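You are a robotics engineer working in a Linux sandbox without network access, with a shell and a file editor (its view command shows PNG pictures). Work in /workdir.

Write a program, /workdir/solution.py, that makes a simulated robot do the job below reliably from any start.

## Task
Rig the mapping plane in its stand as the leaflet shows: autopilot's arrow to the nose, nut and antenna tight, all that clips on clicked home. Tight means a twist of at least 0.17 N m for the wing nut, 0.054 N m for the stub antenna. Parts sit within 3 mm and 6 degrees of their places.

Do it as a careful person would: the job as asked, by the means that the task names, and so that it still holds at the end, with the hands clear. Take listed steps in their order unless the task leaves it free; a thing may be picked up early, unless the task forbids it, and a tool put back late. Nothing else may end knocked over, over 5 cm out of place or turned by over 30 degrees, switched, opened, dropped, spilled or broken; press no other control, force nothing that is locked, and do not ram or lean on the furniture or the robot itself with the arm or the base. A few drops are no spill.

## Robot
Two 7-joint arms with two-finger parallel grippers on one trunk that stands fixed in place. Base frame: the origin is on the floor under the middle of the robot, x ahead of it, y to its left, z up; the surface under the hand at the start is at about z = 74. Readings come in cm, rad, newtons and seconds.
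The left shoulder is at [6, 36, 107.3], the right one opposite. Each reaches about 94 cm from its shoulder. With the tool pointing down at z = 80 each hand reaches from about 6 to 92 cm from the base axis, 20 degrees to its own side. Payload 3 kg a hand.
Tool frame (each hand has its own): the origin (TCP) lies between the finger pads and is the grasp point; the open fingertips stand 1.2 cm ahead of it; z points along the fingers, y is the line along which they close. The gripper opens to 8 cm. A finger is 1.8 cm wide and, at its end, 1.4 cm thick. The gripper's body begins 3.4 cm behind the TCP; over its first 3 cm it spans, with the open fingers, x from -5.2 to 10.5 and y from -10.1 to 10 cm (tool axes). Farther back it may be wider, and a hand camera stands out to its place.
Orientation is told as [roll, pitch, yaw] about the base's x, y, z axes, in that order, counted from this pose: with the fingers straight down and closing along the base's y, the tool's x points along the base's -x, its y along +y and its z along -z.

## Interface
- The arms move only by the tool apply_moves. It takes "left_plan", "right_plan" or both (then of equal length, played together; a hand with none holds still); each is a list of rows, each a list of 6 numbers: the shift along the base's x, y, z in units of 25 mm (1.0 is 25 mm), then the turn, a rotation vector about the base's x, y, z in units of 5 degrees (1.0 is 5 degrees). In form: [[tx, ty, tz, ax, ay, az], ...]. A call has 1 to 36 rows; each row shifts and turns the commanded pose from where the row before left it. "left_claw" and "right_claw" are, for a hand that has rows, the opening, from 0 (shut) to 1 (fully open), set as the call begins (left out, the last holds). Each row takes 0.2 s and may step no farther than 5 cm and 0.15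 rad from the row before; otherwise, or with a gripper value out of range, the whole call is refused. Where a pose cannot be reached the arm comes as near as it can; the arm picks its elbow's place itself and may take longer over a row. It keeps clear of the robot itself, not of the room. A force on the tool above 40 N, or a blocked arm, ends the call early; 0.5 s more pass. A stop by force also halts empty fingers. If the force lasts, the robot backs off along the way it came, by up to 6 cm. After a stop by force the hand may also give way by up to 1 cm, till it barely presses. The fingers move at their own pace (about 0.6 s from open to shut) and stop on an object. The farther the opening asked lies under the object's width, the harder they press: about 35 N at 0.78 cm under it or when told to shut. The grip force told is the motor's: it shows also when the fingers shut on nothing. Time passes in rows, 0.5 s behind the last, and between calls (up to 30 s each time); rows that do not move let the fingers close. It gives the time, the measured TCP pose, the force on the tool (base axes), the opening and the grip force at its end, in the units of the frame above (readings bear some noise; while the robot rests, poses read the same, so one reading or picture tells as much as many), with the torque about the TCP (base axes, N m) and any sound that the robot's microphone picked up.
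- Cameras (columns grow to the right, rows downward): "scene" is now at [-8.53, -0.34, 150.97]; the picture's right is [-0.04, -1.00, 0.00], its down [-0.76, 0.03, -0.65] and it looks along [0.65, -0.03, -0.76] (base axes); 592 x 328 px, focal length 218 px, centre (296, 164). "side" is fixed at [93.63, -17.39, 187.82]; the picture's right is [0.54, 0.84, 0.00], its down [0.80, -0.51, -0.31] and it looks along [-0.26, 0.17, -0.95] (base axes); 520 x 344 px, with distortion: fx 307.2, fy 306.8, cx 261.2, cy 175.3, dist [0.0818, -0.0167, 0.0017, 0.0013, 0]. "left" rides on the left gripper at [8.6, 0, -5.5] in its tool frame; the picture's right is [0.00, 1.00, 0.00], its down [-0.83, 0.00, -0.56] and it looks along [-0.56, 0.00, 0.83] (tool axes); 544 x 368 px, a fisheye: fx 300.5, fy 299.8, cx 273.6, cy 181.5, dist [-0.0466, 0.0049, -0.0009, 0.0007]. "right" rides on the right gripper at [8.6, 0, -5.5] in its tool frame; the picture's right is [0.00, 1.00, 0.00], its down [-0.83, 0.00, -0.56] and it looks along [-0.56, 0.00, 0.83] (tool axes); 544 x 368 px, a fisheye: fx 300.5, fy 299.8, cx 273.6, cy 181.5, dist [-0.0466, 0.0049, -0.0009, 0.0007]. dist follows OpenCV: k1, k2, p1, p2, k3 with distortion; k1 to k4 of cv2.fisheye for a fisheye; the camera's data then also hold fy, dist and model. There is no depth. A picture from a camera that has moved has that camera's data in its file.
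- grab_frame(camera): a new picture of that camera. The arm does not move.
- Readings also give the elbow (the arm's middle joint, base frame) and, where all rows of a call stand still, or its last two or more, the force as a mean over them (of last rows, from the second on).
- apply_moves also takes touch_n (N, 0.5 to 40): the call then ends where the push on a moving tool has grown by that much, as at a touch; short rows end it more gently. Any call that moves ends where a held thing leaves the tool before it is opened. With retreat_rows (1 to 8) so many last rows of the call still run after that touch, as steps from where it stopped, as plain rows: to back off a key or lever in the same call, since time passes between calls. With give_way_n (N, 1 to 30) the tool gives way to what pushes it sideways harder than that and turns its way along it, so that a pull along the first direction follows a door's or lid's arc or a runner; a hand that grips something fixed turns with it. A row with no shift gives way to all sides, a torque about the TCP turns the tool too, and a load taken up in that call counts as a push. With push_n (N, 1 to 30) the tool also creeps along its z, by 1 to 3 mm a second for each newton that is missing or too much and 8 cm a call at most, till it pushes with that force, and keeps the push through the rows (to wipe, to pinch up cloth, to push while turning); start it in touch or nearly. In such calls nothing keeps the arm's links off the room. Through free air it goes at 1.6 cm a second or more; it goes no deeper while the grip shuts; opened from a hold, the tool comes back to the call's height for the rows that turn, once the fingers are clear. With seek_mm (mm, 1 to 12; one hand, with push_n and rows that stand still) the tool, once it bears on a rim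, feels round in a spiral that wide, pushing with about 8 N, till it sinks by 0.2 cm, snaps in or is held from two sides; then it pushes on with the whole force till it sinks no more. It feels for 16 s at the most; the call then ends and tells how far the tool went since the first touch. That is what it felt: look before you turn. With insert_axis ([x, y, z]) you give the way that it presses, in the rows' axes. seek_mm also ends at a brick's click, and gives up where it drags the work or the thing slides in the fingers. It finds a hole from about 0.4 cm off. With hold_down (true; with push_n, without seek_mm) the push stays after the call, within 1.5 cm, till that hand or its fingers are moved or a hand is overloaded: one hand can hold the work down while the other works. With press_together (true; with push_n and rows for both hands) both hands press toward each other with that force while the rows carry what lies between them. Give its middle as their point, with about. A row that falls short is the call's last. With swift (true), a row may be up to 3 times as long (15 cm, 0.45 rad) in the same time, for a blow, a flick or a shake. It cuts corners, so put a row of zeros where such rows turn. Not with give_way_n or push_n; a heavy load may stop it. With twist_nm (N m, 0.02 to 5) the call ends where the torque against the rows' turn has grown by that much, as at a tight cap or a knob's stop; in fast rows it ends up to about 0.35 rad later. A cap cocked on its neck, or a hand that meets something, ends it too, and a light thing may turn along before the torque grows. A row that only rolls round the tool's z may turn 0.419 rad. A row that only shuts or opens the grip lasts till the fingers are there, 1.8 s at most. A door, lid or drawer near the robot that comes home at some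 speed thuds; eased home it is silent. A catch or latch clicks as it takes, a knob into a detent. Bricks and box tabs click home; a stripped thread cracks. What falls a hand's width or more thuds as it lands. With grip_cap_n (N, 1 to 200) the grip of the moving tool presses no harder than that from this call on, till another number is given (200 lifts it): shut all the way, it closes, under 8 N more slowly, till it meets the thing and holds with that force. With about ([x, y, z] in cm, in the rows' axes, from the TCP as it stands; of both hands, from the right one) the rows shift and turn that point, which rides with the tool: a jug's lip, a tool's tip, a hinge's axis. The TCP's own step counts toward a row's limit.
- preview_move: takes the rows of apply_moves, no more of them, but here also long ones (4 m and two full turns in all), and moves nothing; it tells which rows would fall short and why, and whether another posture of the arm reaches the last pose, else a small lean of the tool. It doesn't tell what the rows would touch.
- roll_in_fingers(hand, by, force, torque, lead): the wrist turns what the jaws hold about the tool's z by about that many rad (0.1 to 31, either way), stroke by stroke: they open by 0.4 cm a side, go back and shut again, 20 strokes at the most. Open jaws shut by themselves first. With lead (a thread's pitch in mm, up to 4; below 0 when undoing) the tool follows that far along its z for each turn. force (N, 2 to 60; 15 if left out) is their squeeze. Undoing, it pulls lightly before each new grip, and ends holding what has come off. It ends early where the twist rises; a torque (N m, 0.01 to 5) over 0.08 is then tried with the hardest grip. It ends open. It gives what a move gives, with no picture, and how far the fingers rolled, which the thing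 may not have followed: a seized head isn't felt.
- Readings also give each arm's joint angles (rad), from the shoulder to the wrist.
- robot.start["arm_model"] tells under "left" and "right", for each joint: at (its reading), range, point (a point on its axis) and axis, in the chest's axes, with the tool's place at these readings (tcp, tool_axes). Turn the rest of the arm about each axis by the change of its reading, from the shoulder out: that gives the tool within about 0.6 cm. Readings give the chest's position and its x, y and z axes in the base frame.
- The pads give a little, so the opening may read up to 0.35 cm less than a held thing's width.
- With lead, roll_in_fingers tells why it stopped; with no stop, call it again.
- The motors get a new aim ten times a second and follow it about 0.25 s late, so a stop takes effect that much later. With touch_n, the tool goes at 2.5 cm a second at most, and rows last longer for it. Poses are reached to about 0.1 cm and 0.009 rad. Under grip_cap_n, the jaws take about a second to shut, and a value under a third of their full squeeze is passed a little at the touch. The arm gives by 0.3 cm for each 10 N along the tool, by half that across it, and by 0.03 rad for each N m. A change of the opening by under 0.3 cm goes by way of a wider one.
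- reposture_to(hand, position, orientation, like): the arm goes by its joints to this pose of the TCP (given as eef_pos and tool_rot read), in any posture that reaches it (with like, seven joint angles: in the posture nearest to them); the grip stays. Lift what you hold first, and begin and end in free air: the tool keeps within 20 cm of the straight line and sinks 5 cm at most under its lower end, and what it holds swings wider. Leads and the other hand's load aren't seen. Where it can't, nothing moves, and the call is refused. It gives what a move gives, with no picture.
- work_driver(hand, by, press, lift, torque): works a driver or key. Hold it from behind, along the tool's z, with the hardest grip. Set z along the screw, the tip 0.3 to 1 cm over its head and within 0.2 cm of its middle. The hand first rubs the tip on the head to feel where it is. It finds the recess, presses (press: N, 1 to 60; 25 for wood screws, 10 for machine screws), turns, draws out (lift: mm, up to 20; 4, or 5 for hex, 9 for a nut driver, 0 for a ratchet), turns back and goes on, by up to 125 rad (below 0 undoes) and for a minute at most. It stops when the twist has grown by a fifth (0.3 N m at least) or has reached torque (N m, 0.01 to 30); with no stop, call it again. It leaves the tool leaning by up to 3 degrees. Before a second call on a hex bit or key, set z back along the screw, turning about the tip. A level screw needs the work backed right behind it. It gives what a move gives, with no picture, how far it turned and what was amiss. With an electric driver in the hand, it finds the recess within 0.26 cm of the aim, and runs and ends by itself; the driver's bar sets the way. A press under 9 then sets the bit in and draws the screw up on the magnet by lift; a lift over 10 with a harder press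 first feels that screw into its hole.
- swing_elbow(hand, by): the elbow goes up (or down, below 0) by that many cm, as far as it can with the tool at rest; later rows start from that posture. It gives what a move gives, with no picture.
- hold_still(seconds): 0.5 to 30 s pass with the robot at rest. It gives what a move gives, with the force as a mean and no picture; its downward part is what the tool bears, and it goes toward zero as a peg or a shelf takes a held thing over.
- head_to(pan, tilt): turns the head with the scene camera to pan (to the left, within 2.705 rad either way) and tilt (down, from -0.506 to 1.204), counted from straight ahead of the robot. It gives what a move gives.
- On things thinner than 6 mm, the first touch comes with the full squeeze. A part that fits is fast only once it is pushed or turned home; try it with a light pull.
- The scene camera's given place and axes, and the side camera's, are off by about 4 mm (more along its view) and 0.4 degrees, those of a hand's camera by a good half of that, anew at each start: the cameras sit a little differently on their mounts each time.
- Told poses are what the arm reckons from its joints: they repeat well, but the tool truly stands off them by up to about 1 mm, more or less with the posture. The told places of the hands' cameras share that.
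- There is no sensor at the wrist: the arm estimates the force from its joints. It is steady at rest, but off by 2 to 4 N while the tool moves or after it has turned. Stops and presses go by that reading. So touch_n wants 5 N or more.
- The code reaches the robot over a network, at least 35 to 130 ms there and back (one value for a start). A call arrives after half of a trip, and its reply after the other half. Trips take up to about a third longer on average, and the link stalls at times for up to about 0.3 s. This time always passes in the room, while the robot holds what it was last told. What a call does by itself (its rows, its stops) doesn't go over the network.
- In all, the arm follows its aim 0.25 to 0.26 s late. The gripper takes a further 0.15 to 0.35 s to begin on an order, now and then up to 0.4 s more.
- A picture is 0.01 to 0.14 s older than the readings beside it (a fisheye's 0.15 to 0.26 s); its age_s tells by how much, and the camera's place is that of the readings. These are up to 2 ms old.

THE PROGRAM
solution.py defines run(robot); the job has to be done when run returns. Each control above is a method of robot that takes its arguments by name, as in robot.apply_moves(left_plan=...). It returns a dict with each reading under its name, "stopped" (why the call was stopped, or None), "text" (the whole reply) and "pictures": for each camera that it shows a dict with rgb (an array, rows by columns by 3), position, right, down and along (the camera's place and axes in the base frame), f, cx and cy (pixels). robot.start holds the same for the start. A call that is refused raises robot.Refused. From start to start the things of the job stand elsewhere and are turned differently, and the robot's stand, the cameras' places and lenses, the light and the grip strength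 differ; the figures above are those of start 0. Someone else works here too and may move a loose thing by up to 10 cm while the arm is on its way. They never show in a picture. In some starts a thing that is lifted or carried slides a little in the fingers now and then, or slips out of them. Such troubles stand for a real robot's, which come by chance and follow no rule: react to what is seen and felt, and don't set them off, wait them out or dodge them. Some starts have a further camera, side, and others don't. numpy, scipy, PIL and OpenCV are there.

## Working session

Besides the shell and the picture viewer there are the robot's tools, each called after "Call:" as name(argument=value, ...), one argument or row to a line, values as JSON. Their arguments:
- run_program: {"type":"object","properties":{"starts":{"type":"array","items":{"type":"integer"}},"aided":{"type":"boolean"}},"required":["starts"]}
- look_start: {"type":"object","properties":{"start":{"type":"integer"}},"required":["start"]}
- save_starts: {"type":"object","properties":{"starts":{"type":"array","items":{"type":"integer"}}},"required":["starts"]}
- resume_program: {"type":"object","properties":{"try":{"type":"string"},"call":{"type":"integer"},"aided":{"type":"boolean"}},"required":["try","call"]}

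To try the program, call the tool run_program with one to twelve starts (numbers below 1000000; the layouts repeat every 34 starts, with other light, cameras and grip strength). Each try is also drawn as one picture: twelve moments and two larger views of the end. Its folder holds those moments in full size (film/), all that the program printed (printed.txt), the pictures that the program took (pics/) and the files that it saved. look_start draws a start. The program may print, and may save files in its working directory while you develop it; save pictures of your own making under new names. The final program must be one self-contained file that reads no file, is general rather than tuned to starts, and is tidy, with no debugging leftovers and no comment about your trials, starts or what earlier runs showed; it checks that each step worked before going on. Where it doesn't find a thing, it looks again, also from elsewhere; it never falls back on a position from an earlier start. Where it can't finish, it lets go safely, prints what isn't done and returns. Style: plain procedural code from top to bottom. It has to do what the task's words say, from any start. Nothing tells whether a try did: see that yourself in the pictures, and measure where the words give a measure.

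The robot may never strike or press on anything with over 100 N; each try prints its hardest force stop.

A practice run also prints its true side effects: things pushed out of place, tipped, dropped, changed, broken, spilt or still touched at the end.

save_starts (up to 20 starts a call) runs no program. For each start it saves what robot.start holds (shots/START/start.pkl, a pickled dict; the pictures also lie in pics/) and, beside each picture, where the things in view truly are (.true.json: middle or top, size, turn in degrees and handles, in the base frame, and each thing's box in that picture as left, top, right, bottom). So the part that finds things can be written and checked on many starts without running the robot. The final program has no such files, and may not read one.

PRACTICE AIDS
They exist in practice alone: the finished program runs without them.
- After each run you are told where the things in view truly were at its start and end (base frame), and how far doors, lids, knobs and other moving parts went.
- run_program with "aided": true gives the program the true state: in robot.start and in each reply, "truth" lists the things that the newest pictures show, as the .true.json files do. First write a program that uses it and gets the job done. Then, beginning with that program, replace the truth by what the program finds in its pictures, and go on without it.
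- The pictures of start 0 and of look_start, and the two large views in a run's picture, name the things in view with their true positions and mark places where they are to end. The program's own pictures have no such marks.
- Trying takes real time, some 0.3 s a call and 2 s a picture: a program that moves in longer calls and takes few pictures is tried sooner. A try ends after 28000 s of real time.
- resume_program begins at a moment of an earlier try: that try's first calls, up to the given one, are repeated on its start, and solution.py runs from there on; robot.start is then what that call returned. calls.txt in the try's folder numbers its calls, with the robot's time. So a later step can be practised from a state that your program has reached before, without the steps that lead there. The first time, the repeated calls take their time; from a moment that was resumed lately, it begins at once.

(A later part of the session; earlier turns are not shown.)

```bash
cd /workdir && cat src/70_job.py src/75_look.py
```

```text
# ---------------------------------------------------------------- getting about

def yaw_and_tilt(tool):
    yaw = np.arctan2(-tool[0, 1] - tool[1, 0], tool[1, 1] - tool[0, 0])
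    return yaw, turn_between(turn(z=yaw) @ DOWN, tool)


def route(hand, goal):
    """Tool poses from above where the hand is to above the goal, clear of all things."""
    start, maps = job.aim[hand], height_maps(poses_of())
    (yaw, tilt), (end_yaw, end_tilt) = yaw_and_tilt(start), yaw_and_tilt(goal)
    change = solve_arm(hand, [goal])[0][0] - joints_now(hand)
    swing = SIDE[hand] * (change[6] - change[0])
    swing += wrapped(end_yaw - yaw - swing)
    points = np.vstack([BODY_POINTS[::3], finger_points(0)[::5], finger_points(WIDEST)[::5]])
    if job.load:
        model = MODELS[job.load.part.kind]
        points = np.vstack([points, carry(job.load.held, model.skin[model.skin_picks])])
    for farthest, height in itertools.product((100, 72, 62, 50), (14, 18, 23, 29, 41)):
        corners = np.array([start[:3, 3], start[:3, 3], goal[:3, 3], goal[:3, 3]])
        corners[:, 2] = np.maximum(corners[:, 2], job.table + height)
        corners[1:3, 0] = np.minimum(corners[1:3, 0], farthest)
        marks = np.cumsum(np.r_[0, length(np.diff(corners, axis=0))] / 4.4
                          + [0, 1e-6, 1e-6, 1e-6])
        marks[2:] += max(np.hypot(swing, length(end_tilt - tilt)) / 0.14 - (marks[2] - marks[1]), 0)
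        path = []
        for mark in np.linspace(0, marks[-1], 2 * int(marks[-1]) + 3):
            part = np.interp(mark, marks, [0, 0, 1, 1])
            path.append(shift(*(np.interp(mark, marks, axis) for axis in corners.T))
                        @ turn(*tilt + part * (end_tilt - tilt)) @ turn(z=yaw + part * swing) @ DOWN)
        joints, strain = solve_arm(hand, path)
        if (margins_kept(placed(path, points) - UP, maps[3:]).all() and arm_is_clear(hand, path, joints, maps).all()
                and np.isfinite(strain[2:-2]).all()):
            break
    return path[::2]


def travel(hand, goal, opening=None):
    """Rise, cross over and come down to the goal."""
    path = route(hand, goal)
    glide(hand, [path[0], *path, path[-1], goal], opening=opening)
    joints = solve_arm(hand, [goal])[0][0]
    if np.abs(joints - joints_now(hand)).max() > 0.45 or length(tool_pose(hand)[:3, 3] - goal[:3, 3]) > 0.5:
        note("joints off", joints_now(hand) - joints)  # DEV
        reposture(hand, goal, joints)


def parking(hand):
    return shift(37, SIDE[hand] * 50, job.table + 38) @ turn(z=-SIDE[hand] * 70 * DEG) @ DOWN


def park(hand):
    if length(job.aim[hand][:3, 3] - parking(hand)[:3, 3]) > 1:
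        travel(hand, parking(hand))


def work_with(hand):
    """Only one hand at a time is over the work."""
    park(HANDS[hand == "left"])
    job.hand = hand


# ---------------------------------------------------------------- looking

KIT = (("leaflet", 1), ("green wing", 1), ("red wing", 1), ("rest", 2), ("hatch", 1), ("tailplane", 1), ("pod", 2),
       ("clamp", 1), ("battery", 1), ("camera", 1), ("autopilot", 1), ("fin", 1), ("winglet", 2), ("antenna", 1),
       ("gps", 1), ("nut", 1), ("servo", 2))

# How high over the table a fallen part may lie: on it, on the stand or another part, or on the plane.
LEVELS = (0, 0.8, 2.2, 4.4, 6.1, 8.4, 9.8)

# In the fingers these show only their edge, so a small slide cannot be told.
EDGE_ON = ("winglet", "fin")

# These are the same on both faces.
PLATES = ("clamp", "tailplane")


def new_thing(kind, pose):
    step = next((number for number, step in enumerate(STEPS) if step.kind == kind), None)
    return Record(kind=kind, pose=pose, step=step, seated=step is None, last_seen=None, upset=False, doubted=False,
                  moves=0, staged=False, keep_off=[], laid_bare=False)


def lose(thing):
    if thing.pose is not None:
        thing.last_seen, thing.pose, thing.upset = middle_of(thing), None, True


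def sweep(stations):
    """Pictures from both hands, side by side high over the table."""
    views = []
    for x, y, pitch, opening in stations:
        move_both({hand: shift(x, y + SIDE[hand] * 26, job.table + 32) @ turn(y=pitch * DEG) @ DOWN for hand in HANDS},
                  opening)
        views += [take_view(hand) for hand in HANDS]
    return views


def survey():
    """Find out how the cameras sit on the hands, and where the table and all things on it are."""
    views = sweep([(53, 0, 24, 8), (53, 21, 24, 6), (72, 18, 8, 4), (75, 0, 8, 8), (72, -18, 8, 7), (53, -21, 24, 3)])
    for hand in HANDS:
        own = [view for view in views if view.hand == hand]
        told = np.mean([inverse(view.tool) @ view.told for view in own], 0)
        told[:3, :3] = Rotation.from_matrix(told[:3, :3]).as_matrix()
        job.mount[hand] = fit_mount(own, told)
        for view in own:
            view.pose = view.tool @ job.mount[hand]
    for stations in ([], [(46, -16, 10, 8), (62, -16, 30, 8), (62, 16, 30, 8), (46, 16, 10, 8)]):
        views += sweep(stations)
        volume = paint_volume(views, MAP_CORNER, MAP_CORNER + np.multiply(MAP_SIZE, MAP_CELL), job.table)
        job.things = [new_thing(kind, pose) for pose in find(views, volume, "fuselage", 1, [])
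                      for kind in ("fuselage", "stand")]
        if job.things:
            break
    else:
        raise Trouble("the plane is nowhere to be seen")
    job.top = cv2.resize(volume.top, MAP_SIZE[::-1], interpolation=cv2.INTER_NEAREST) > 0
    strike_out(volume, "stand", thing_called("stand").pose)
    for kind, count in KIT:
        poses = find(views, volume, kind, count, poses_of())
        job.things += [new_thing(kind, pose) for pose in poses + [None] * (count - len(poses))]
    for number in {thing.step for thing in loose_parts()}:
        part_for(number)
    note("survey", {k: v[:3] for k, v in DEBUG.items() if len(v) > dict(KIT).get(k, 1) or not v})  # DEV


def look_around(place, radius, height, count):
    """Pictures of a place from so many sides."""
    views, maps = [], height_maps(poses_of())
    turns = [turn(z=yaw * DEG) @ turn(y=pitch * DEG) @ DOWN @ shift(*-job.mount["left"][:3, 3])
             for yaw in range(0, 360, 30) for pitch in (-20, 0, 15, 30)]
    for eye in place + ring(0, 0, height, radius, count):
        tools = np.vstack([shift(*eye) @ shift(-back, 0, up) @ turns for back in (0, 8, 16) for up in (0, 6)])
        cameras = tools @ job.mount["left"]
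        rays = place - cameras[:, :3, 3]
        askance = np.arccos((rays * (cameras[:, :3, 2] - 0.15 * cameras[:, :3, 1])).sum(1) / length(rays) / 1.02)
        tight = margins_kept(placed(tools, np.vstack([KEY_POINTS, finger_points(WIDEST)[::20]])), maps[3:]) == 0
        costs = np.array([stance_costs(hand, tools, WIDEST, maps)[0] + 6 * askance ** 2 + 1.5 * (hand != job.hand)
                          + 0.2 * length(cameras[:, :3, 3] - eye) + 0.2 * length(tools[:, :3, 0] - job.aim[hand][:3, 0])
                          + 5 * tight for hand in HANDS])
        hand, k = np.unravel_index(costs.argmin(), costs.shape)
        if costs.min() < np.inf:
            work_with(HANDS[hand])
            travel(job.hand, tools[k], WIDEST)
            views.append(take_view(job.hand))
    return views


def find_missing(views, place, levels):
    """Look in pictures of a place for all things that are lost, and then closely at the parts that turn up."""
    for level in levels:
        wanted = [thing for thing in job.things if thing.pose is None and (not level or thing.last_seen is not None)]
        if not wanted:
            break
        volume = paint_volume(views, place[:2] - 30, place[:2] + 30, job.table + level)
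        for kind, pose in poses_of():
            strike_out(volume, kind, pose)
        for thing in wanted:
            thing.pose = next(iter(find(views, volume, thing.kind, 1, poses_of(), thing.upset)), None)
            note("looked for", thing.kind, level, DEBUG[thing.kind][:3], thing.pose is not None and thing.pose[:3, 3])  # DEV
        for thing in wanted:
            last_seen = thing.last_seen
            if thing.pose is not None and thing.kind in GRIPS:
                examine(thing, 0.35)
            thing.last_seen, thing.staged = last_seen if thing.pose is None else None, False


def examine(part, least):
    """Make sure of a part, and of which way up it lies, from close by on four sides."""
    views = look_around(middle_of(part), 11.0, 13 + MODELS[part.kind].radius, 4)
    others = near_to(poses_of(part), part.kind, part.pose)
    score, part.pose = which_way_up(views, part.kind, part.pose, others, job.table)
    if part.kind in PLATES and lean(part.pose) > 90 * DEG:
        part.pose = nudged(part.pose, np.r_[0, 0, 0, np.pi * part.pose[:3, 0]], middle_of(part))
    note("examined", part.kind, score, middle_of(part), "up", part.pose[2, :3], DEBUG["way"])  # DEV
    if score < least:
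        lose(part)


def search(thing):
    """Look for a thing around where it was last. A part may have fallen right into its seat."""
    place = np.r_[thing.last_seen[:2], job.table]
    views = look_around(place, 9.0, 27, 3)
    if thing.kind in GRIPS:
        step = STEPS[thing.step]
        score, pose = settle(views, thing.kind, seat_pose(step), poses_of())
        note("at its seat?", score, is_in_place(step, pose))  # DEV
        if score > 0.55 and is_in_place(step, pose):
            thing.pose = seat_pose(step)
    find_missing(views, place, LEVELS)
    thing.last_seen = None


def uncover(part):
    """Look all over the table for a part, and then under the wings."""
    for place in itertools.product((45, 75), (45, 15, -15, -45), [job.table]):
        if part.pose is None:
            find_missing(look_around(np.array(place), 12.0, 27, 3), np.array(place), LEVELS[:1])
    if part.pose is None:
        wing = next((thing for thing in loose_parts() if thing.kind.endswith("wing") and not thing.moves), None)
        if not wing or not move_aside(wing):
            raise Hopeless(f"the {part.kind} is nowhere to be seen")


def fit_again(thing, views, reaches):
    """A thing's pose fitted anew, and its agreement with the last picture that should show it."""
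    others = near_to(poses_of(thing), thing.kind, thing.pose)
    if thing.kind == "fuselage":
        spread = [0.15, 0.15, 0.06, 0.001, 0.001, 0.002]
    elif thing.kind.endswith("wing") or is_propped(thing.kind, thing.pose):
        spread = [0.3, 0.3, 0.3, 0.05, 0.05, 0.05]
    else:
        spread = [0.3, 0.3, 0.06, 0.004, 0.004, 0.05]
    pose = fit_pose(views, thing.kind, thing.pose, spread, others, reaches)
    if not thing.seated:
        views = [max(views[::-1], key=lambda view: min(share_in_sight(view, thing.kind, pose, others), 0.6))]
    return pose, agreement(views, thing.kind, pose, others)


def refit(thing, views, reaches):
    """Fit a thing anew to close pictures; tells whether it may still be there."""
    pose, score = fit_again(thing, views, reaches)
    share = max(share_in_sight(view, thing.kind, pose, near_to(poses_of(thing), thing.kind, pose)) for view in views)
    note("refit", thing.kind, pose[:3, 3] - thing.pose[:3, 3], turn_between(thing.pose, pose) / DEG, score, "seen", share)  # DEV
    if score > 0.3:
        thing.pose = pose
    return score > (0.08 if thing.doubted else 0.18) or share < 0.4


def strayed(view):
    """The loose parts that this picture should show well, and does not."""
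    return [part for part in loose_parts() if length(middle_of(part) - view.pose[:3, 3]) < 30
            and share_in_sight(view, part.kind, part.pose, poses_of(part)) > 0.9
            and fit_again(part, [view], (8, 4, 3))[1] < 0.12]


def refit_load(views):
    """See how the held part has slid or turned in the fingers; tells whether it can be made out."""
    kind, held = job.load.part.kind, job.load.held
    own = [changed(view, tool=SAME, pose=job.mount[view.hand], load=[]) for view in views[-1:]]
    steps = [(0, 0, down, 0, tilt, 0) for down, tilt in ((0, 0), (0.5, 0), (1.2, 0), (0.2, 0.2), (0.2, -0.2))]
    spread = [0.2, 0.05, 0.4, 0.02, 0.15, 0.02]
    if ASKEW in job.load.hold.uses:
        steps += [np.r_[0, 0, 0, share * turn_onto(axis * np.sign(axis[1]), (0, 1, 0))]
                  for axis in held[:3, :3].T if abs(axis[1]) > 0.4 for share in (0.5, 1)]
        spread = [0.4, 0.2, 0.4, 0.15, 0.15, 0.15]
    fits = [fit_pose(own, kind, nudged(held, np.array(step), 0.35 * UP), spread, (), (14, 8, 4, 3)) for step in steps]
    scores = [agreement(own, kind, fit) + 0.05 * (fit is fits[0]) for fit in fits]
    wide = fits[np.argmax(scores)]
    pose = fit_pose(own, kind, wide, [0.03, 0.05, 0.2, 0.005, 0.04, 0.005], (), (4, 3), expected=held)
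    m = MODELS[kind].middle  # DEV
    note("in hand", kind, "wide", carry(wide, m) - carry(held, m), turn_between(held, wide) / DEG, agreement(own, kind, wide), "tight",  # DEV
         carry(pose, m) - carry(held, m), turn_between(held, pose) / DEG, agreement(own, kind, pose))  # DEV
    if agreement(own, kind, wide) > agreement(own, kind, pose) + 0.08:
        pose = wide
    corners = MODELS[kind].corners
    least = 0.35 if kind in EDGE_ON else 0.15
    if length(carry(pose, corners) - carry(held, corners)).mean() > least and max(scores) > 0.3:
        note("SLID")  # DEV
        job.load.held = pose
        views[-1].load = [(kind, views[-1].tool @ pose)]
    return max(scores) > 0.22
```

```bash
cd /workdir && cat src/80_handle.py
```

```text
# ---------------------------------------------------------------- handling

def approach(part, tool, opening, over):
    """Come down over a part in two stages, fitting it anew at each; tool is in the part's frame."""
    travel(job.hand, raised(part.pose @ tool, 12), opening)
    views = [take_view(job.hand)]
    there = refit(part, views, (12, 6, 3))
    if there:
        glide(job.hand, [raised(part.pose @ tool, over + 4), raised(part.pose @ tool, over)], pace=2.1, rest=1)
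        views.append(take_view(job.hand))
        there = refit(part, views, (8, 4, 3))
    gone = [part] * (not there) + [other for view in views for other in strayed(view) if not other.doubted]
    for other in gone:
        other.doubted = True
        lose(other)
    if gone:
        raise Trouble(f"the {gone[0].kind} is not where it was")


def roomy_opening(tool, width, others, spares):
    """The first opening, so much wider than the part, at which the fingers have the most room."""
    def leeway(spare):
        fingers = carry(tool, finger_points(width + spare))
        return max(margins_kept(fingers, height_maps(others)[:3]) * (fingers[:, 2].min() > job.table + 0.05),
                   0.5 * (spare == spares[-1]))

    return width + max(spares, key=leeway)


def take_hold(part, plan):
    hand, hold = plan.hand, plan.hold
    note("pick", part.kind, hand, "cost", plan.cost, hold.point, "w", hold.width, "ASKEW" * (ASKEW in hold.uses), "tilt", slant(part.pose @ plan.tool) / DEG, "to", plan.goal[:3, 3], "lean", lean(part.pose) / DEG, lean(plan.goal) / DEG)  # DEV
    work_with(hand)
    top = carry(part.pose, MODELS[part.kind].corners)[:, 2].max()
    over = np.clip(top - carry(part.pose @ plan.tool, PAD_CORNERS)[:, 2].min() + 0.8, 2.5, 4.8)
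    opening = roomy_opening(part.pose @ plan.tool, hold.width, poses_of(part), (1.4, 0.9, 0.5))
    approach(part, plan.tool, opening, over)
    tool = part.pose @ plan.tool
    move(hand, [tool], pace=0.45, touch_n=10)
    if length(tool_pose(hand)[:3, 3] - tool[:3, 3]) > 0.35:
        lose(part)
        raise Trouble(f"the fingers did not get around the {part.kind}")
    jammed = move(hand, [], rest=2, opening=0) or length(job.now[hand + "_force"]) > 15
    tool, width = tool_pose(hand), job.now[hand + "_gripper_width"]
    held = inverse(tool) @ part.pose
    held = shift(y=-carry(held, hold.point)[1]) @ held
    lose(part)
    if jammed or not max((hold.width - 0.7) * (ASKEW not in hold.uses), 0.15) < width < hold.width + 0.35:
        move(hand, [], rest=2, opening=opening)
        raise Trouble(f"the fingers did not close on the {part.kind}")
    job.load = Record(part=part, hold=hold, held=held, width=width, origin=tool @ held)
    job.heard = ""


def pick_up(part, plan):
    take_hold(part, plan)
    if part.kind.endswith("wing"):
        for hidden in job.things:
            if hidden.pose is None and hidden.kind in GRIPS:
                hidden.last_seen = part.last_seen
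    glide(job.hand, [raised(job.aim[job.hand], 0.6), raised(job.aim[job.hand], 3)], pace=1.3)
    job.load.width = job.now[job.hand + "_gripper_width"]
    check_load()


def is_holding():
    return job.now[job.hand + "_gripper_width"] > 0.15 and job.now[job.hand + "_grip_force"] > 1.5


def check_load():
    if not is_holding():
        raise Trouble(f"the {job.load.part.kind} slipped out")


def release(spares=(0.8,)):
    """Open the fingers and draw them up off the part."""
    hand = job.hand
    opening = roomy_opening(job.aim[hand], job.load.width, poses_of(), spares)
    job.load.part.pose, job.load = tool_pose(hand) @ job.load.held, None
    move(hand, [], rest=2, opening=opening, grip_cap_n=200)
    glide(hand, [raised(job.aim[hand], 1), raised(job.aim[hand], 7)], pace=2.1, rest=1)


def set_down(goal):
    """Stand the held part on the table. If the hand cannot level it, it rocks onto its foot in a light grip."""
    hand, part = job.hand, job.load.part
    unsure = ASKEW in job.load.hold.uses or not is_upright(job.load.origin)
    tool = goal @ inverse(job.load.held)
    travel(hand, raised(tool, 10))
    unsure |= not refit_load([take_view(hand)])
    pose, corners = tool @ job.load.held, MODELS[part.kind].corners
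    for share in (1, 0.5, 0):
        goal = nudged(pose, np.r_[0, 0, 0, share * turn_between(pose, at_rest(part.kind, pose))], tool[:3, 3])
        goal = raised(goal, job.table - carry(goal, corners)[:, 2].min())
        if stance_costs(hand, [raised(goal, 0.15) @ inverse(job.load.held)], job.load.width,
                        height_maps(poses_of()))[0][0] < np.inf:
            break
    tool, flat = goal @ inverse(job.load.held), raised(at_rest(part.kind, goal), job.table)
    note("set down", "share", share, "leaning", length(turn_between(goal, flat)) / DEG, "unsure", unsure)  # DEV
    glide(hand, [raised(tool, 4)], pace=2.1)
    move(hand, [raised(tool, 0.6)], pace=0.4, touch_n=8)
    touched = move(hand, [raised(tool, -0.8)], pace=0.15, touch_n=6)
    check_load()
    if not touched and (tool_pose(hand) - tool)[2, 3] > 0.3:
        raise Trouble(f"the arm does not get the {part.kind} down to the table")
    if length(turn_between(goal, flat)) > 4 * DEG:
        move(hand, [], rest=2, opening=0, grip_cap_n=3)
        move(hand, rocking_path(part.kind, job.aim[hand] @ job.load.held, job.aim[hand]), rest=1)
    release((1.6, 0.8))
    part.pose = flat
    if not refit(part, [take_view(hand)], (12, 6, 3)):
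        lose(part)
    elif unsure:
        examine(part, 0.6)


def put_back():
    """Set the held part down on bare table, or else where it came from."""
    load = job.load
    option = Record(hand=job.hand, hold=load.hold, tools=(load.origin @ inverse(load.held))[None], costs=np.zeros(1),
                    joints=joints_now(job.hand)[None])
    places = free_places(load.part, raised(at_rest(load.part.kind, load.origin), 0.2), 4)
    plan = best_onward(load.part, carry_plans(load.origin, [option], places, poses_of()))
    set_down(plan.goal if plan else load.origin)


def let_go():
    """Get the working hand empty and up in the air, without letting anything fall."""
    hand = job.hand
    for _ in range(3):
        if job.load and is_holding():
            with contextlib.suppress(Trouble):
                put_back()
    if job.load:
        job.load.part.last_seen, job.load = tool_pose(hand)[:3, 3], None
    move(hand, [], rest=2, opening=max(job.now[hand + "_gripper_width"] + 0.6, job.opening[hand]), grip_cap_n=200)
    move(hand, [raised(job.aim[hand], max(job.table + 16 - job.aim[hand][2, 3], 2))], pace=2.0)


def draw_along(part, plan):
    """Set the fingertip on the part and draw it over the table."""
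    hand, pose, tool = plan.hand, part.pose, part.pose @ plan.tool
    if move(hand, [raised(shift(*plan.entry) @ tool, 0.6), raised(tool, 0.6)], pace=0.5, touch_n=11):
        raise Trouble(f"the finger does not get to the {part.kind}")
    move(hand, [raised(tool, -1.2)], pace=0.12, touch_n=6)
    top = job.aim[hand][2, 3]
    for share in np.linspace(0, 1, int(length(plan.way) / 2) + 2)[1:]:
        goal = raised(shift(*share * plan.way) @ tool, (job.aim[hand] - tool)[2, 3])
        stopped = move(hand, [goal], pace=0.35, push_n=7, insert_axis=[0, 0, -1])
        part.pose = shift(*(job.aim[hand] - tool)[:2, 3]) @ pose
        if stopped or job.aim[hand][2, 3] < top - 0.9:
            raise Trouble(stopped or f"the finger slipped off the {part.kind}")


def slide(part, plan):
    note("slide", part.kind, plan.hand, plan.way, "entry", plan.entry, plan.opening, "tilt", slant(part.pose @ plan.tool) / DEG)  # DEV
    hand = plan.hand
    work_with(hand)
    approach(part, inverse(part.pose) @ shift(*plan.entry) @ part.pose @ plan.tool, plan.opening, 3.0)
    end = raised(shift(*plan.way) @ part.pose @ plan.tool, 0.5)
    try:
        draw_along(part, plan)
    except Trouble:
        lose(part)
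        move(hand, [raised(job.aim[hand], (end - job.aim[hand])[2, 3]), end], pace=0.5, touch_n=12)
        raise
    glide(hand, [raised(job.aim[hand], 12)], pace=2.5)
    move(hand, [], rest=2, opening=WIDEST)
    score, part.pose = settle([take_view(hand)], part.kind, part.pose, poses_of(part))
    note("slid", score)  # DEV
    if score < 0.5:
        lose(part)


# ---------------------------------------------------------------- seating

def lookout(step, tool):
    """A pose high over the seat from which the camera sees much of the base, past the held part."""
    base, hand = thing_called(step.base), job.hand
    points = carry(base.pose, MODELS[base.kind].edge_points[::3])
    points = points[length(points - seat_pose(step)[:3, 3]) < 9]
    offsets = np.vstack([box((0, -5), (0, 5, -5, 10, -10), [0]) @ tool[:3, :3].T, (-3, 0, 0)])
    tools = [shift(x, y, step.depth + 7) @ tool for x, y, _ in offsets]
    maps, model = height_maps(poses_of()), MODELS[step.kind]
    costs = stance_costs(hand, tools, job.load.width, maps)[0] + 0.06 * length(offsets)
    costs += 9 * (margins_kept(placed(tools, carry(job.load.held, model.skin[model.skin_picks])), maps[3:]) == 0)
    for k, pose in enumerate(tools):
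        view = changed(job.last_view, tool=pose, pose=pose @ job.mount[hand], fingers=finger_poses(job.load.width),
                       load=[(step.kind, pose @ job.load.held)])
        costs[k] -= np.log(in_sight(view, points, near_to(poses_of(), step.kind, seat_pose(step))).sum() + 5)
    return tools[costs.argmin()]


def lower_in(step, goal):
    """Lower the held part toward the goal till it bears."""
    hand = job.hand
    tool, foot = goal @ inverse(job.load.held), job.load.held[:3, 3]
    above = raised(tool, step.depth + 0.55)
    glide(hand, [raised(above, 0.7), above], pace=0.6, rest=1)
    miss = np.r_[carry(above, foot) - carry(tool_pose(hand), foot), turn_between(tool_pose(hand), above)]
    note("miss", miss[:3], miss[3:] / DEG)  # DEV
    tool = nudged(tool, 0.7 * miss, carry(tool, foot))
    move(hand, [raised(tool, step.depth + 0.25)], pace=0.2)
    note("above", carry(tool_pose(hand), foot) - goal[:3, 3])  # DEV
    move(hand, [raised(tool, (seat_pose(step) - goal)[2, 3] - 0.6)], pace=0.14, touch_n=6)
    check_load()
    note("touch", carry(tool_pose(hand), foot) - seat_pose(step)[:3, 3])  # DEV


def has_entered(step, slack):
    """Whether the held part has clicked, or sunk onto its thread or to its seat, less this slack."""
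    height = (tool_pose(job.hand) @ job.load.held - seat_pose(step))[2, 3]
    return "snap" in job.heard or height < (0.7 if step.kind in TWIST else 0.25 + slack)


def bring_in(step, goal):
    """Bring the held part over its seat, measure both, and lower it in."""
    hand, base = job.hand, thing_called(step.base)
    place = inverse(base.pose) @ goal
    travel(hand, lookout(step, goal @ inverse(job.load.held)))
    views = []

    def measure(reaches):
        views.append(take_view(hand))
        seen = refit_load(views)
        refit(base, views, reaches)
        held = job.load.held
        tool = base.pose @ place @ inverse(held)
        room = stance_costs(hand, [shift(-0.3, 0, 0.3) @ tool, tool], job.load.width,
                            height_maps(poses_of())[[0, 0, 1, 2]])[0].min() < np.inf
        if not seen or not room or step.kind in TWIST and max(length(held[:2, 3]), 4 * length(held[:2, 2])) > 0.25:
            raise Trouble(f"the {step.kind} has slid in the fingers")
        return tool

    tool = measure((10, 5, 3))
    for offset in (0, 0, 0.15, -0.15):
        over = max(job.aim[hand][2, 3] - tool[2, 3] - 2, step.depth + 2.2)
        glide(hand, [raised(tool, over), raised(tool, step.depth + 2.2)], pace=2.1, rest=1)
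        tool = measure((6, 4, 3))
        job.heard = ""
        lower_in(step, shift(offset) @ base.pose @ place)
        if not has_entered(step, 2.5 * lean(goal)):
            move(hand, [], rest=4, push_n=10, seek_mm=3, insert_axis=[0, 0, -1])
            check_load()
            note("seek", (tool_pose(hand) @ job.load.held - seat_pose(step))[:3, 3])  # DEV
        if has_entered(step, np.clip(9 * (lean(goal) - 0.03), 2.5 * lean(goal), 1.0)):
            return
        glide(hand, [raised(job.aim[hand], step.depth + 1)], pace=0.6)
        views.clear()
    raise Trouble(f"the {step.kind} does not go in")


def press_home(step):
    """Press the held part into its seat. A clip must be heard to click, or else hold against a light pull."""
    hand, start = job.hand, job.aim[job.hand]
    for depth in (0.65, 0.95):
        move(hand, [raised(start, -depth)], pace=0.15, rest=1)
        move(hand, [start])
        if step.kind not in CLIPS or "snap" in job.heard:
            return
    if not move(hand, [raised(start, 0.9)], pace=0.1, touch_n=9):
        raise Trouble(f"the {step.kind} did not click home")
    move(hand, [raised(start, -0.65), start], pace=0.15)


def screw_down(step):
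    """Run the held part down its thread, then turn on in a firm grip till the pads slip on it.

    It is tight when, after that, the twist asked for is there before it turns.
    """
    hand, start = job.hand, job.aim[job.hand]
    start = raised(start, seat_pose(step)[2, 3] + job.load.hold.floor + 1.45 - start[2, 3])
    snug = False
    for _ in range(9):
        reply = call("roll_in_fingers", hand=hand, by=31, force=22, torque=1.25 * TWIST[step.kind], lead=0.8)
        job.aim[hand] = tool_pose(hand)
        firm = "twist" in (reply["stopped"] or "")
        if firm and snug and abs(float(re.search(r"rolled: (\S+)", reply["text"])[1])) < 0.5:
            return
        snug = firm
        wrist = SIDE[hand] * (joints_now(hand)[6] - job.arms[hand].ranges[6].mean())
        square = start @ turn(z=turn_between(start, job.aim[hand]) @ start[:3, 2] + snug * np.clip(wrist - 0.6, -2, 0))
        glide(hand, [square], pace=0.2, rest=1)
        if snug:
            move(hand, [], rest=7, opening=0, grip_cap_n=30)
            check_load()
            move(hand, [square @ turn(z=angle * DEG) for angle in range(5, 71, 5)])
            move(hand, [], rest=2, opening=job.load.width + 1.0, grip_cap_n=200)
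    raise Trouble(f"the {step.kind} does not get tight")


def is_in_place(step, pose, slack=0.45):
    """Whether the part lies at its seat, as nearly as the pictures can tell."""
    model, home = MODELS[step.kind], seat_pose(step)
    angle = min(length(turn_between(home @ alike, pose)) for alike in step.turns) if len(step.turns) < 3 else lean(pose)
    return length(carry(pose, model.middle) - carry(home, model.middle)) < slack and angle < 8 * DEG


def sits_right(step, part):
    """Look at a part that was put in; when in doubt, look again from other sides."""
    base, hand = thing_called(step.base), job.hand
    alike = min(step.turns, key=lambda alike: length(turn_between(seat_pose(step) @ alike, part.pose)))
    views = [take_view(hand)]
    for spread in ([0.1, 0.1, 0.3, 0.05, 0.05, 0.05], [0.3, 0.3, 0.6, 0.12, 0.12, 0.1]):
        refit(base, views, (6, 4, 3))
        part.pose = seat_pose(step) @ alike
        others = near_to(poses_of(part), part.kind, part.pose)
        fits = [fit_pose(views, part.kind, raised(part.pose, up), spread, others, (10, 6, 3)) for up in (0, 0.8)]
        scores = [agreement(views, part.kind, fit, others) - handicap for fit, handicap in zip(fits, (0, 0.08))]
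        seen = fits[np.argmax(scores)]
        note("sits", (inverse(part.pose) @ seen)[:3, 3], turn_between(part.pose, seen) / DEG, scores, job.heard)  # DEV
        if max(scores) > 0.35 and is_in_place(step, seen):
            return True
        if len(views) == 1:
            views += look_around(middle_of(part), 13.0, 17, 3)
    part.pose = seen
    if max(scores) < 0.35:
        lose(part)
    return False


def press_flat(step, part):
    """If a plate has stuck on its pins, press it down with a fingertip on either side of them."""
    if part.pose is None or length((part.pose - seat_pose(step))[:2, 3]) > 0.5:
        return False
    options = pick_options(part.kind, seat_pose(step), poses_of(part), PRESSING, 1)
    if not options:
        return False
    hand, tool = options[0].hand, options[0].tools[0]
    note("press flat", hand, slant(tool) / DEG)  # DEV
    work_with(hand)
    travel(hand, raised(tool, 7), 1.5)
    glide(hand, [raised(tool, step.depth + 0.5)], pace=1.5)
    move(hand, [raised(tool, -0.4)], pace=0.14, touch_n=14)
    glide(hand, [raised(tool, 7)], pace=2.1, rest=1)
    return True


def put_in(step, part, plan):
    """Take the part to its seat, make it fast and make sure of it."""
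    if is_in_place(step, part.pose):
        take_hold(part, plan)
    else:
        pick_up(part, plan)
        bring_in(step, plan.goal)
    if step.kind in TWIST:
        try:
            screw_down(step)
        finally:
            release()
    else:
        if lean(plan.goal) < 5 * DEG:
            press_home(step)
        release()
    if not (sits_right(step, part) or press_flat(step, part) and sits_right(step, part)):
        raise Trouble(f"the {part.kind} does not sit right")
    part.seated = True
```

```bash
cd /workdir && cat fl.py; ls; ls tries 2>/dev/null | tail -15
```

```text
"""offline replay of a final-build run's pictures"""
from sim import *
import json,dev
exec(re.search(r'def survey\(\):.*?\n\n\n',source(),re.S)[0].replace('def survey','def survey0'),vars(dev))
def picviews(name):
    out=[]
    for p in sorted(glob.glob(f'/workdir/runs/{name}/pics/*.png'),key=lambda p:int(p.split('/')[-1].split('_')[0])):
        if p.split('/')[-1].startswith('000'): continue
        c=json.load(open(p[:-3]+'json')); told=shift(*c['position']); told[:3,:3]=Rotation.from_matrix(np.transpose([c[a] for a in ('right','down','along')])).as_matrix()
        im=np.ascontiguousarray(cv2.imread(p)[:,:,::-1])
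        out.append(Record(hand=p[:-4].split('_')[-1],image=im,table=table_colour(im),told=told,pose=told,load=[],lens=[float(c[n]) for n in ('f','fy','cx','cy')]+c['dist'],fingers=finger_poses(8.0)))
    return out
def replay(name):
    V=picviews(name); S=[(53, 0, 24, 8), (53, 21, 24, 6), (72, 18, 8, 4), (75, 0, 8, 8), (72, -18, 8, 7), (53, -21, 24, 3)]
    for h in HANDS:
        own=[v for v in V if v.hand==h]
        M=np.mean([inverse(shift(x,y+SIDE[h]*26,job.table+32)@turn(y=p*DEG)@DOWN)@v.told for v,(x,y,p,o) in zip(own,S)],0); M[:3,:3]=Rotation.from_matrix(M[:3,:3]).as_matrix()
        for v in own: v.tool=v.told@inverse(M)
        for v,s in zip(own,S): v.fingers=finger_poses(s[3])
    dev.sweep=lambda st:list(V[:12]) if len(st)==6 else []
    dev.survey0()
    for v in V: v.pose=v.tool@job.mount[v.hand]
    return V
if __name__=='__main__':
    V=replay(sys.argv[1])
    for t in job.things: print(t.kind,None if t.pose is None else middle_of(t).round(1),DEBUG.get(t.kind,[])[:4])
anom.py
ba.py
ba2.py
br.sh
build.py
cam.py
col.py
col2.py
crop.py
d1.py
d2.py
d3.py
d4.py
dbg1.py
dbg2.py
dbg3.py
dbg4.py
dbg5.py
dbg6.py
dev.py
devtail.py
dims.py
drops.py
drops2.py
e1.py
e2.py
e3.py
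e4.py
e5.py
e6.py
e7.py
e8.py
e9.py
ed.py
ex
ex.py
exp1.py
exp2.py
exp3.py
exp4.py
exp5.py
exp6.py
exp7.py
exp8.py
faces.pkl
final_030.py
final_034.py
fl.py
flip153.pkl
he0.pkl
leaf.py
lf.py
lf2.py
lf3.py
lt1.py
lt2.py
m.pkl
m0.pkl
meas.py
mk.py
mkworld.py
mont.py
near.py
ov.py
pat.py
pics
runs
sh.py
sheet.py
shots
sim.py
simA.txt
simA0.txt
simB.txt
simB0.txt
sm.py
solution.py
sq.py
src
src_bak1
src_bak2
src_bak3
src_bak4
src_bak5
src_bak6
src_bak7
st.sh
start0
t1.py
t10.py
t11.py
t12.py
t13.py
t14.py
t15.py
t16.py
t2.py
t20.py
t21.py
t3.py
t4.py
t5.py
t6.py
t7.py
t7a.log
t8.py
t9.py
t_right.py
tr.py
up.py
v
w0.pkl
worlds.pkl
wy.py
wy2.py
wy3.py
```

```bash
cd /workdir && diff solution.py final_034.py; timeout 500 python fl.py 034_start197; ls runs/034_start197
```

```text
1208,1209c1208
<             grip(4.8, 0.6, angles=[0], uses=[RIGHTING]),
<             grip(3.5, 3.6, 0.8, angles=[0], rise=13, cost=8.0, uses=[ASKEW])]
---
>             grip(4.8, 0.6, angles=[0], uses=[RIGHTING]), grip(3.5, 3.6, 0.8, angles=[0], rise=13, uses=[ASKEW])]
survey {'rest': [0.77, 0.08, 0.07]}
fuselage [68.5 -0.  81.3] [0.75]
stand [68.7 -0.  78.2] []
leaflet [103.1  -2.1  87.3] [0.87]
green wing [70.  41.4 76.5] [0.89]
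red wing [ 81.6 -38.4  76.2] [0.86]
rest [ 67.9 -42.4  74.7] [0.77, 0.08, 0.07, 0.07]
rest None [0.77, 0.08, 0.07, 0.07]
hatch [85.4 16.5 75.7] [0.85]
tailplane [ 92.3 -38.1  74.4] [0.86]
pod [ 61.7 -16.2  75.7] [0.71, 0.68]
pod [ 59.7 -29.9  75.6] [0.71, 0.68]
clamp [80.6 -8.9 74.4] [0.82]
battery [57.3 17.  75.7] [0.88]
camera [53.7 26.9 75.7] [0.84]
autopilot [63.2  9.7 75.7] [0.69]
fin [ 52.8 -41.9  78. ] [0.76]
winglet [ 81.9 -15.2  76.7] [0.82, 0.82]
winglet [ 77.6 -19.9  76.7] [0.82, 0.82]
antenna [ 88.8 -16.6  77. ] [0.78]
gps [48.4 21.8 74.7] [0.77]
nut [77.7 31.5 74.6] [0.87]
servo [91.7 32.9 75.4] [0.66, 0.65]
servo [71.2 32.3 75.3] [0.66, 0.65]
calls.txt
film
film.png
pics
printed.txt
solution.py
```

```bash
cd /workdir && cat sim.py; grep -n "rest" src/*.py | grep -v "rest=" | grep -v at_rest; grep -n "hidden" src_bak*/*.py | head -20
```

```text
from dev import *
import dev
st=pickle.load(open('shots/0/start.pkl','rb')); dev.survey=lambda:0; begin(Record(start=st)); WW=pickle.load(open('worlds.pkl','rb'))
def pick(part,plan):
    job.load=Record(part=part,plan=plan,tilt=slant(part.pose@plan.tool)/DEG,cost=0); job.hand=plan.hand
def down(goal): l=job.load; print(f'[{l.part.kind} t{l.tilt:.0f}'+(' ASKEW %.1f'%l.plan.hold.cost+str(l.plan.hold.ways[0].round(1))+' f%.1f'%l.plan.hold.floor)*(ASKEW in l.plan.hold.uses)+']',end=' '); l.part.pose=raised(at_rest(l.part.kind,goal),job.table); job.load=None; lean(goal)%(np.pi/2)>.3 and print(f"L{lean(goal)/DEG:.0f} s{slant(goal@l.plan.tool)/DEG:.0f}",end=" ")
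def put(step,part,plan):
    pick(part,plan); goal=plan.goal
    l=job.load; l.part.pose=seat_pose(step); l.part.seated=True; job.load=None
    if l.plan.cost>4.5 or lean(goal)>.02: print(f'{l.part.kind}({l.plan.cost:.1f} t{l.tilt:.0f} L{lean(goal)/DEG:.0f})',end=' ')
def sl(part,plan): print(f'[SLIDE {part.kind} {length(plan.way):.0f} o{plan.opening:.0f} {"UNDER"*bool(plan.entry.any())} t{slant(part.pose@plan.tool)/DEG:.0f}]',end=' '); part.pose=shift(*plan.way)@part.pose
dev.pick_up,dev.set_down,dev.put_in,dev.slide=pick,down,put,sl
def play(W):
    job.things=[new_thing(*w) for w in W]; job.top=np.zeros(MAP_SIZE,bool); F=W[0][1]
    a,b=map_cells(np.array([[F[0,3]-25.5,F[1,3]-70],[F[0,3]+47,F[1,3]+70]])); job.top[a[0]:a[1],b[0]:b[1]]=1
    for n in {t.step for t in loose_parts()}: part_for(n)
    for n,step in enumerate(STEPS):
        if not any(t.kind==step.kind for t in loose_parts()): job.things.append(new_thing(step.kind,seat_pose(step))); job.things[-1].seated=True; job.things[-1].step=n; continue
        try:
            for i in range(14):
                advance(n)
                if n not in steps_left(): break
            else: raise Trouble('loop')
        except Trouble as e:
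            p=part_for(n); print('!!FAIL',step.kind,e,middle_of(p).round(),end=' '); p.pose=seat_pose(step); p.seated=True
if __name__=='__main__':
  for s in map(int,sys.argv[1:]):
    if s in WW: t=time.time(); print(s,end=': '); play(WW[s]); print('%.0fs'%(time.time()-t),flush=True)
src/20_models.py:45:def rest_shape():
src/20_models.py:167:SHAPES = {"fuselage": fuselage_shape(), "stand": stand_shape(), "leaflet": leaflet_shape(), "rest": rest_shape(),
src/30_edges.py:95:    """For each visible edge point of the model, the nearest steps of colour across it.
src/40_search.py:88:    """The places and headings at which the thing, resting that way up, best suits the paints seen."""
src/40_search.py:127:def resting(kind, pose, down):
src/40_search.py:146:    return resting(kind, pose, min([-UP, *FALLEN.get(kind, ())], key=lambda down: pose[2, :3] @ down))
src/40_search.py:199:        return [pose for down in downs for pose in likely_poses(volume, kind, resting(kind, SAME, down), 2)]
src/50_arms.py:94:    """Lead the tool through the poses, then rest for so many rows. Gives why it was stopped, or None."""
src/50_arms.py:96:    rows = rows_through(start, goals, pace) + [[0.0] * 6] * rest
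src/60_plan.py:353:    """For each map cell, how far it is to the nearest thing or to the table's edge."""
src/60_plan.py:363:    headroom = room_around([(kind, pose) for kind, pose in rigged if kind != "rest"])
src/60_plan.py:398:        leaning = resting(part.kind, goal, np.sin(angle) * np.round(along / length(along)) - np.cos(angle) * UP)
src/60_plan.py:423:        for goal, cost in free_places(part, resting(part.kind, SAME, down), 3) if fitting else ():
src/60_plan.py:425:                leaning = resting(part.kind, goal, np.cos(short) * down - np.sin(short) * pose[2, :3])
src/60_plan.py:465:    heights = (carry(rest, MODELS[part.kind].skin) if length(turn_between(part.pose, rest)) < 20 * DEG else skin)[:, 2]
src/75_look.py:5:KIT = (("leaflet", 1), ("green wing", 1), ("red wing", 1), ("rest", 2), ("hatch", 1), ("tailplane", 1), ("pod", 2),
src_bak1/10_geom.py:173:def hidden_by(model, pose, points, eye, margin):
src_bak1/10_geom.py:180:    hidden = np.zeros(len(points), bool)
src_bak1/10_geom.py:189:        hidden[near] = (np.maximum(enter, 0) < np.minimum(leave, 1)).any(0)
src_bak1/10_geom.py:190:    return hidden
src_bak1/30_edges.py:48:        seen[seen] = ~hidden_by(MODELS[kind], pose, points[seen], view.pose[:3, 3], 0.07 * (kind == "finger") - 0.02)
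src_bak1/30_edges.py:109:    index = index[~hidden_by(model, SAME, model.edge_points[index], eye, -0.012)]
src_bak1/40_search.py:20:        seen = seen[~hidden_by(model, SAME, model.skin[seen], eye, -0.012)]
src_bak1/40_search.py:70:    picks = picks[~hidden_by(model, resting, points[picks] + 0.1 * normals[picks], 1000 * UP, 0)]
src_bak1/60_plan.py:186:    return any(hidden_by(MODELS[other], place, points, points[0] + 1e4 * UP, 0.2).any()
src_bak1/80_handle.py:43:        for hidden in job.things:
src_bak1/80_handle.py:44:            if hidden.pose is None and hidden.kind in GRIPS:
src_bak1/80_handle.py:45:                hidden.last_seen = part.last_seen
src_bak2/10_geom.py:186:def hidden_by(model, pose, points, eye, margin):
src_bak2/10_geom.py:193:    hidden = np.zeros(len(points), bool)
src_bak2/10_geom.py:202:        hidden[near] = (np.maximum(enter, 0) < np.minimum(leave, 1)).any(0)
src_bak2/10_geom.py:203:    return hidden
src_bak2/30_edges.py:46:        seen[seen] = ~hidden_by(MODELS[kind], pose, points[seen], view.pose[:3, 3], 0.07 * (kind == "finger") - 0.02)
src_bak2/30_edges.py:107:    index = index[~hidden_by(model, SAME, model.edge_points[index], eye, -0.012)]
src_bak2/40_search.py:20:        seen = seen[~hidden_by(model, SAME, model.skin[seen], eye, -0.012)]
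src_bak2/40_search.py:75:    picks = picks[~hidden_by(model, stance, points[picks] + 0.1 * normals[picks], 1000 * UP, 0)]
```

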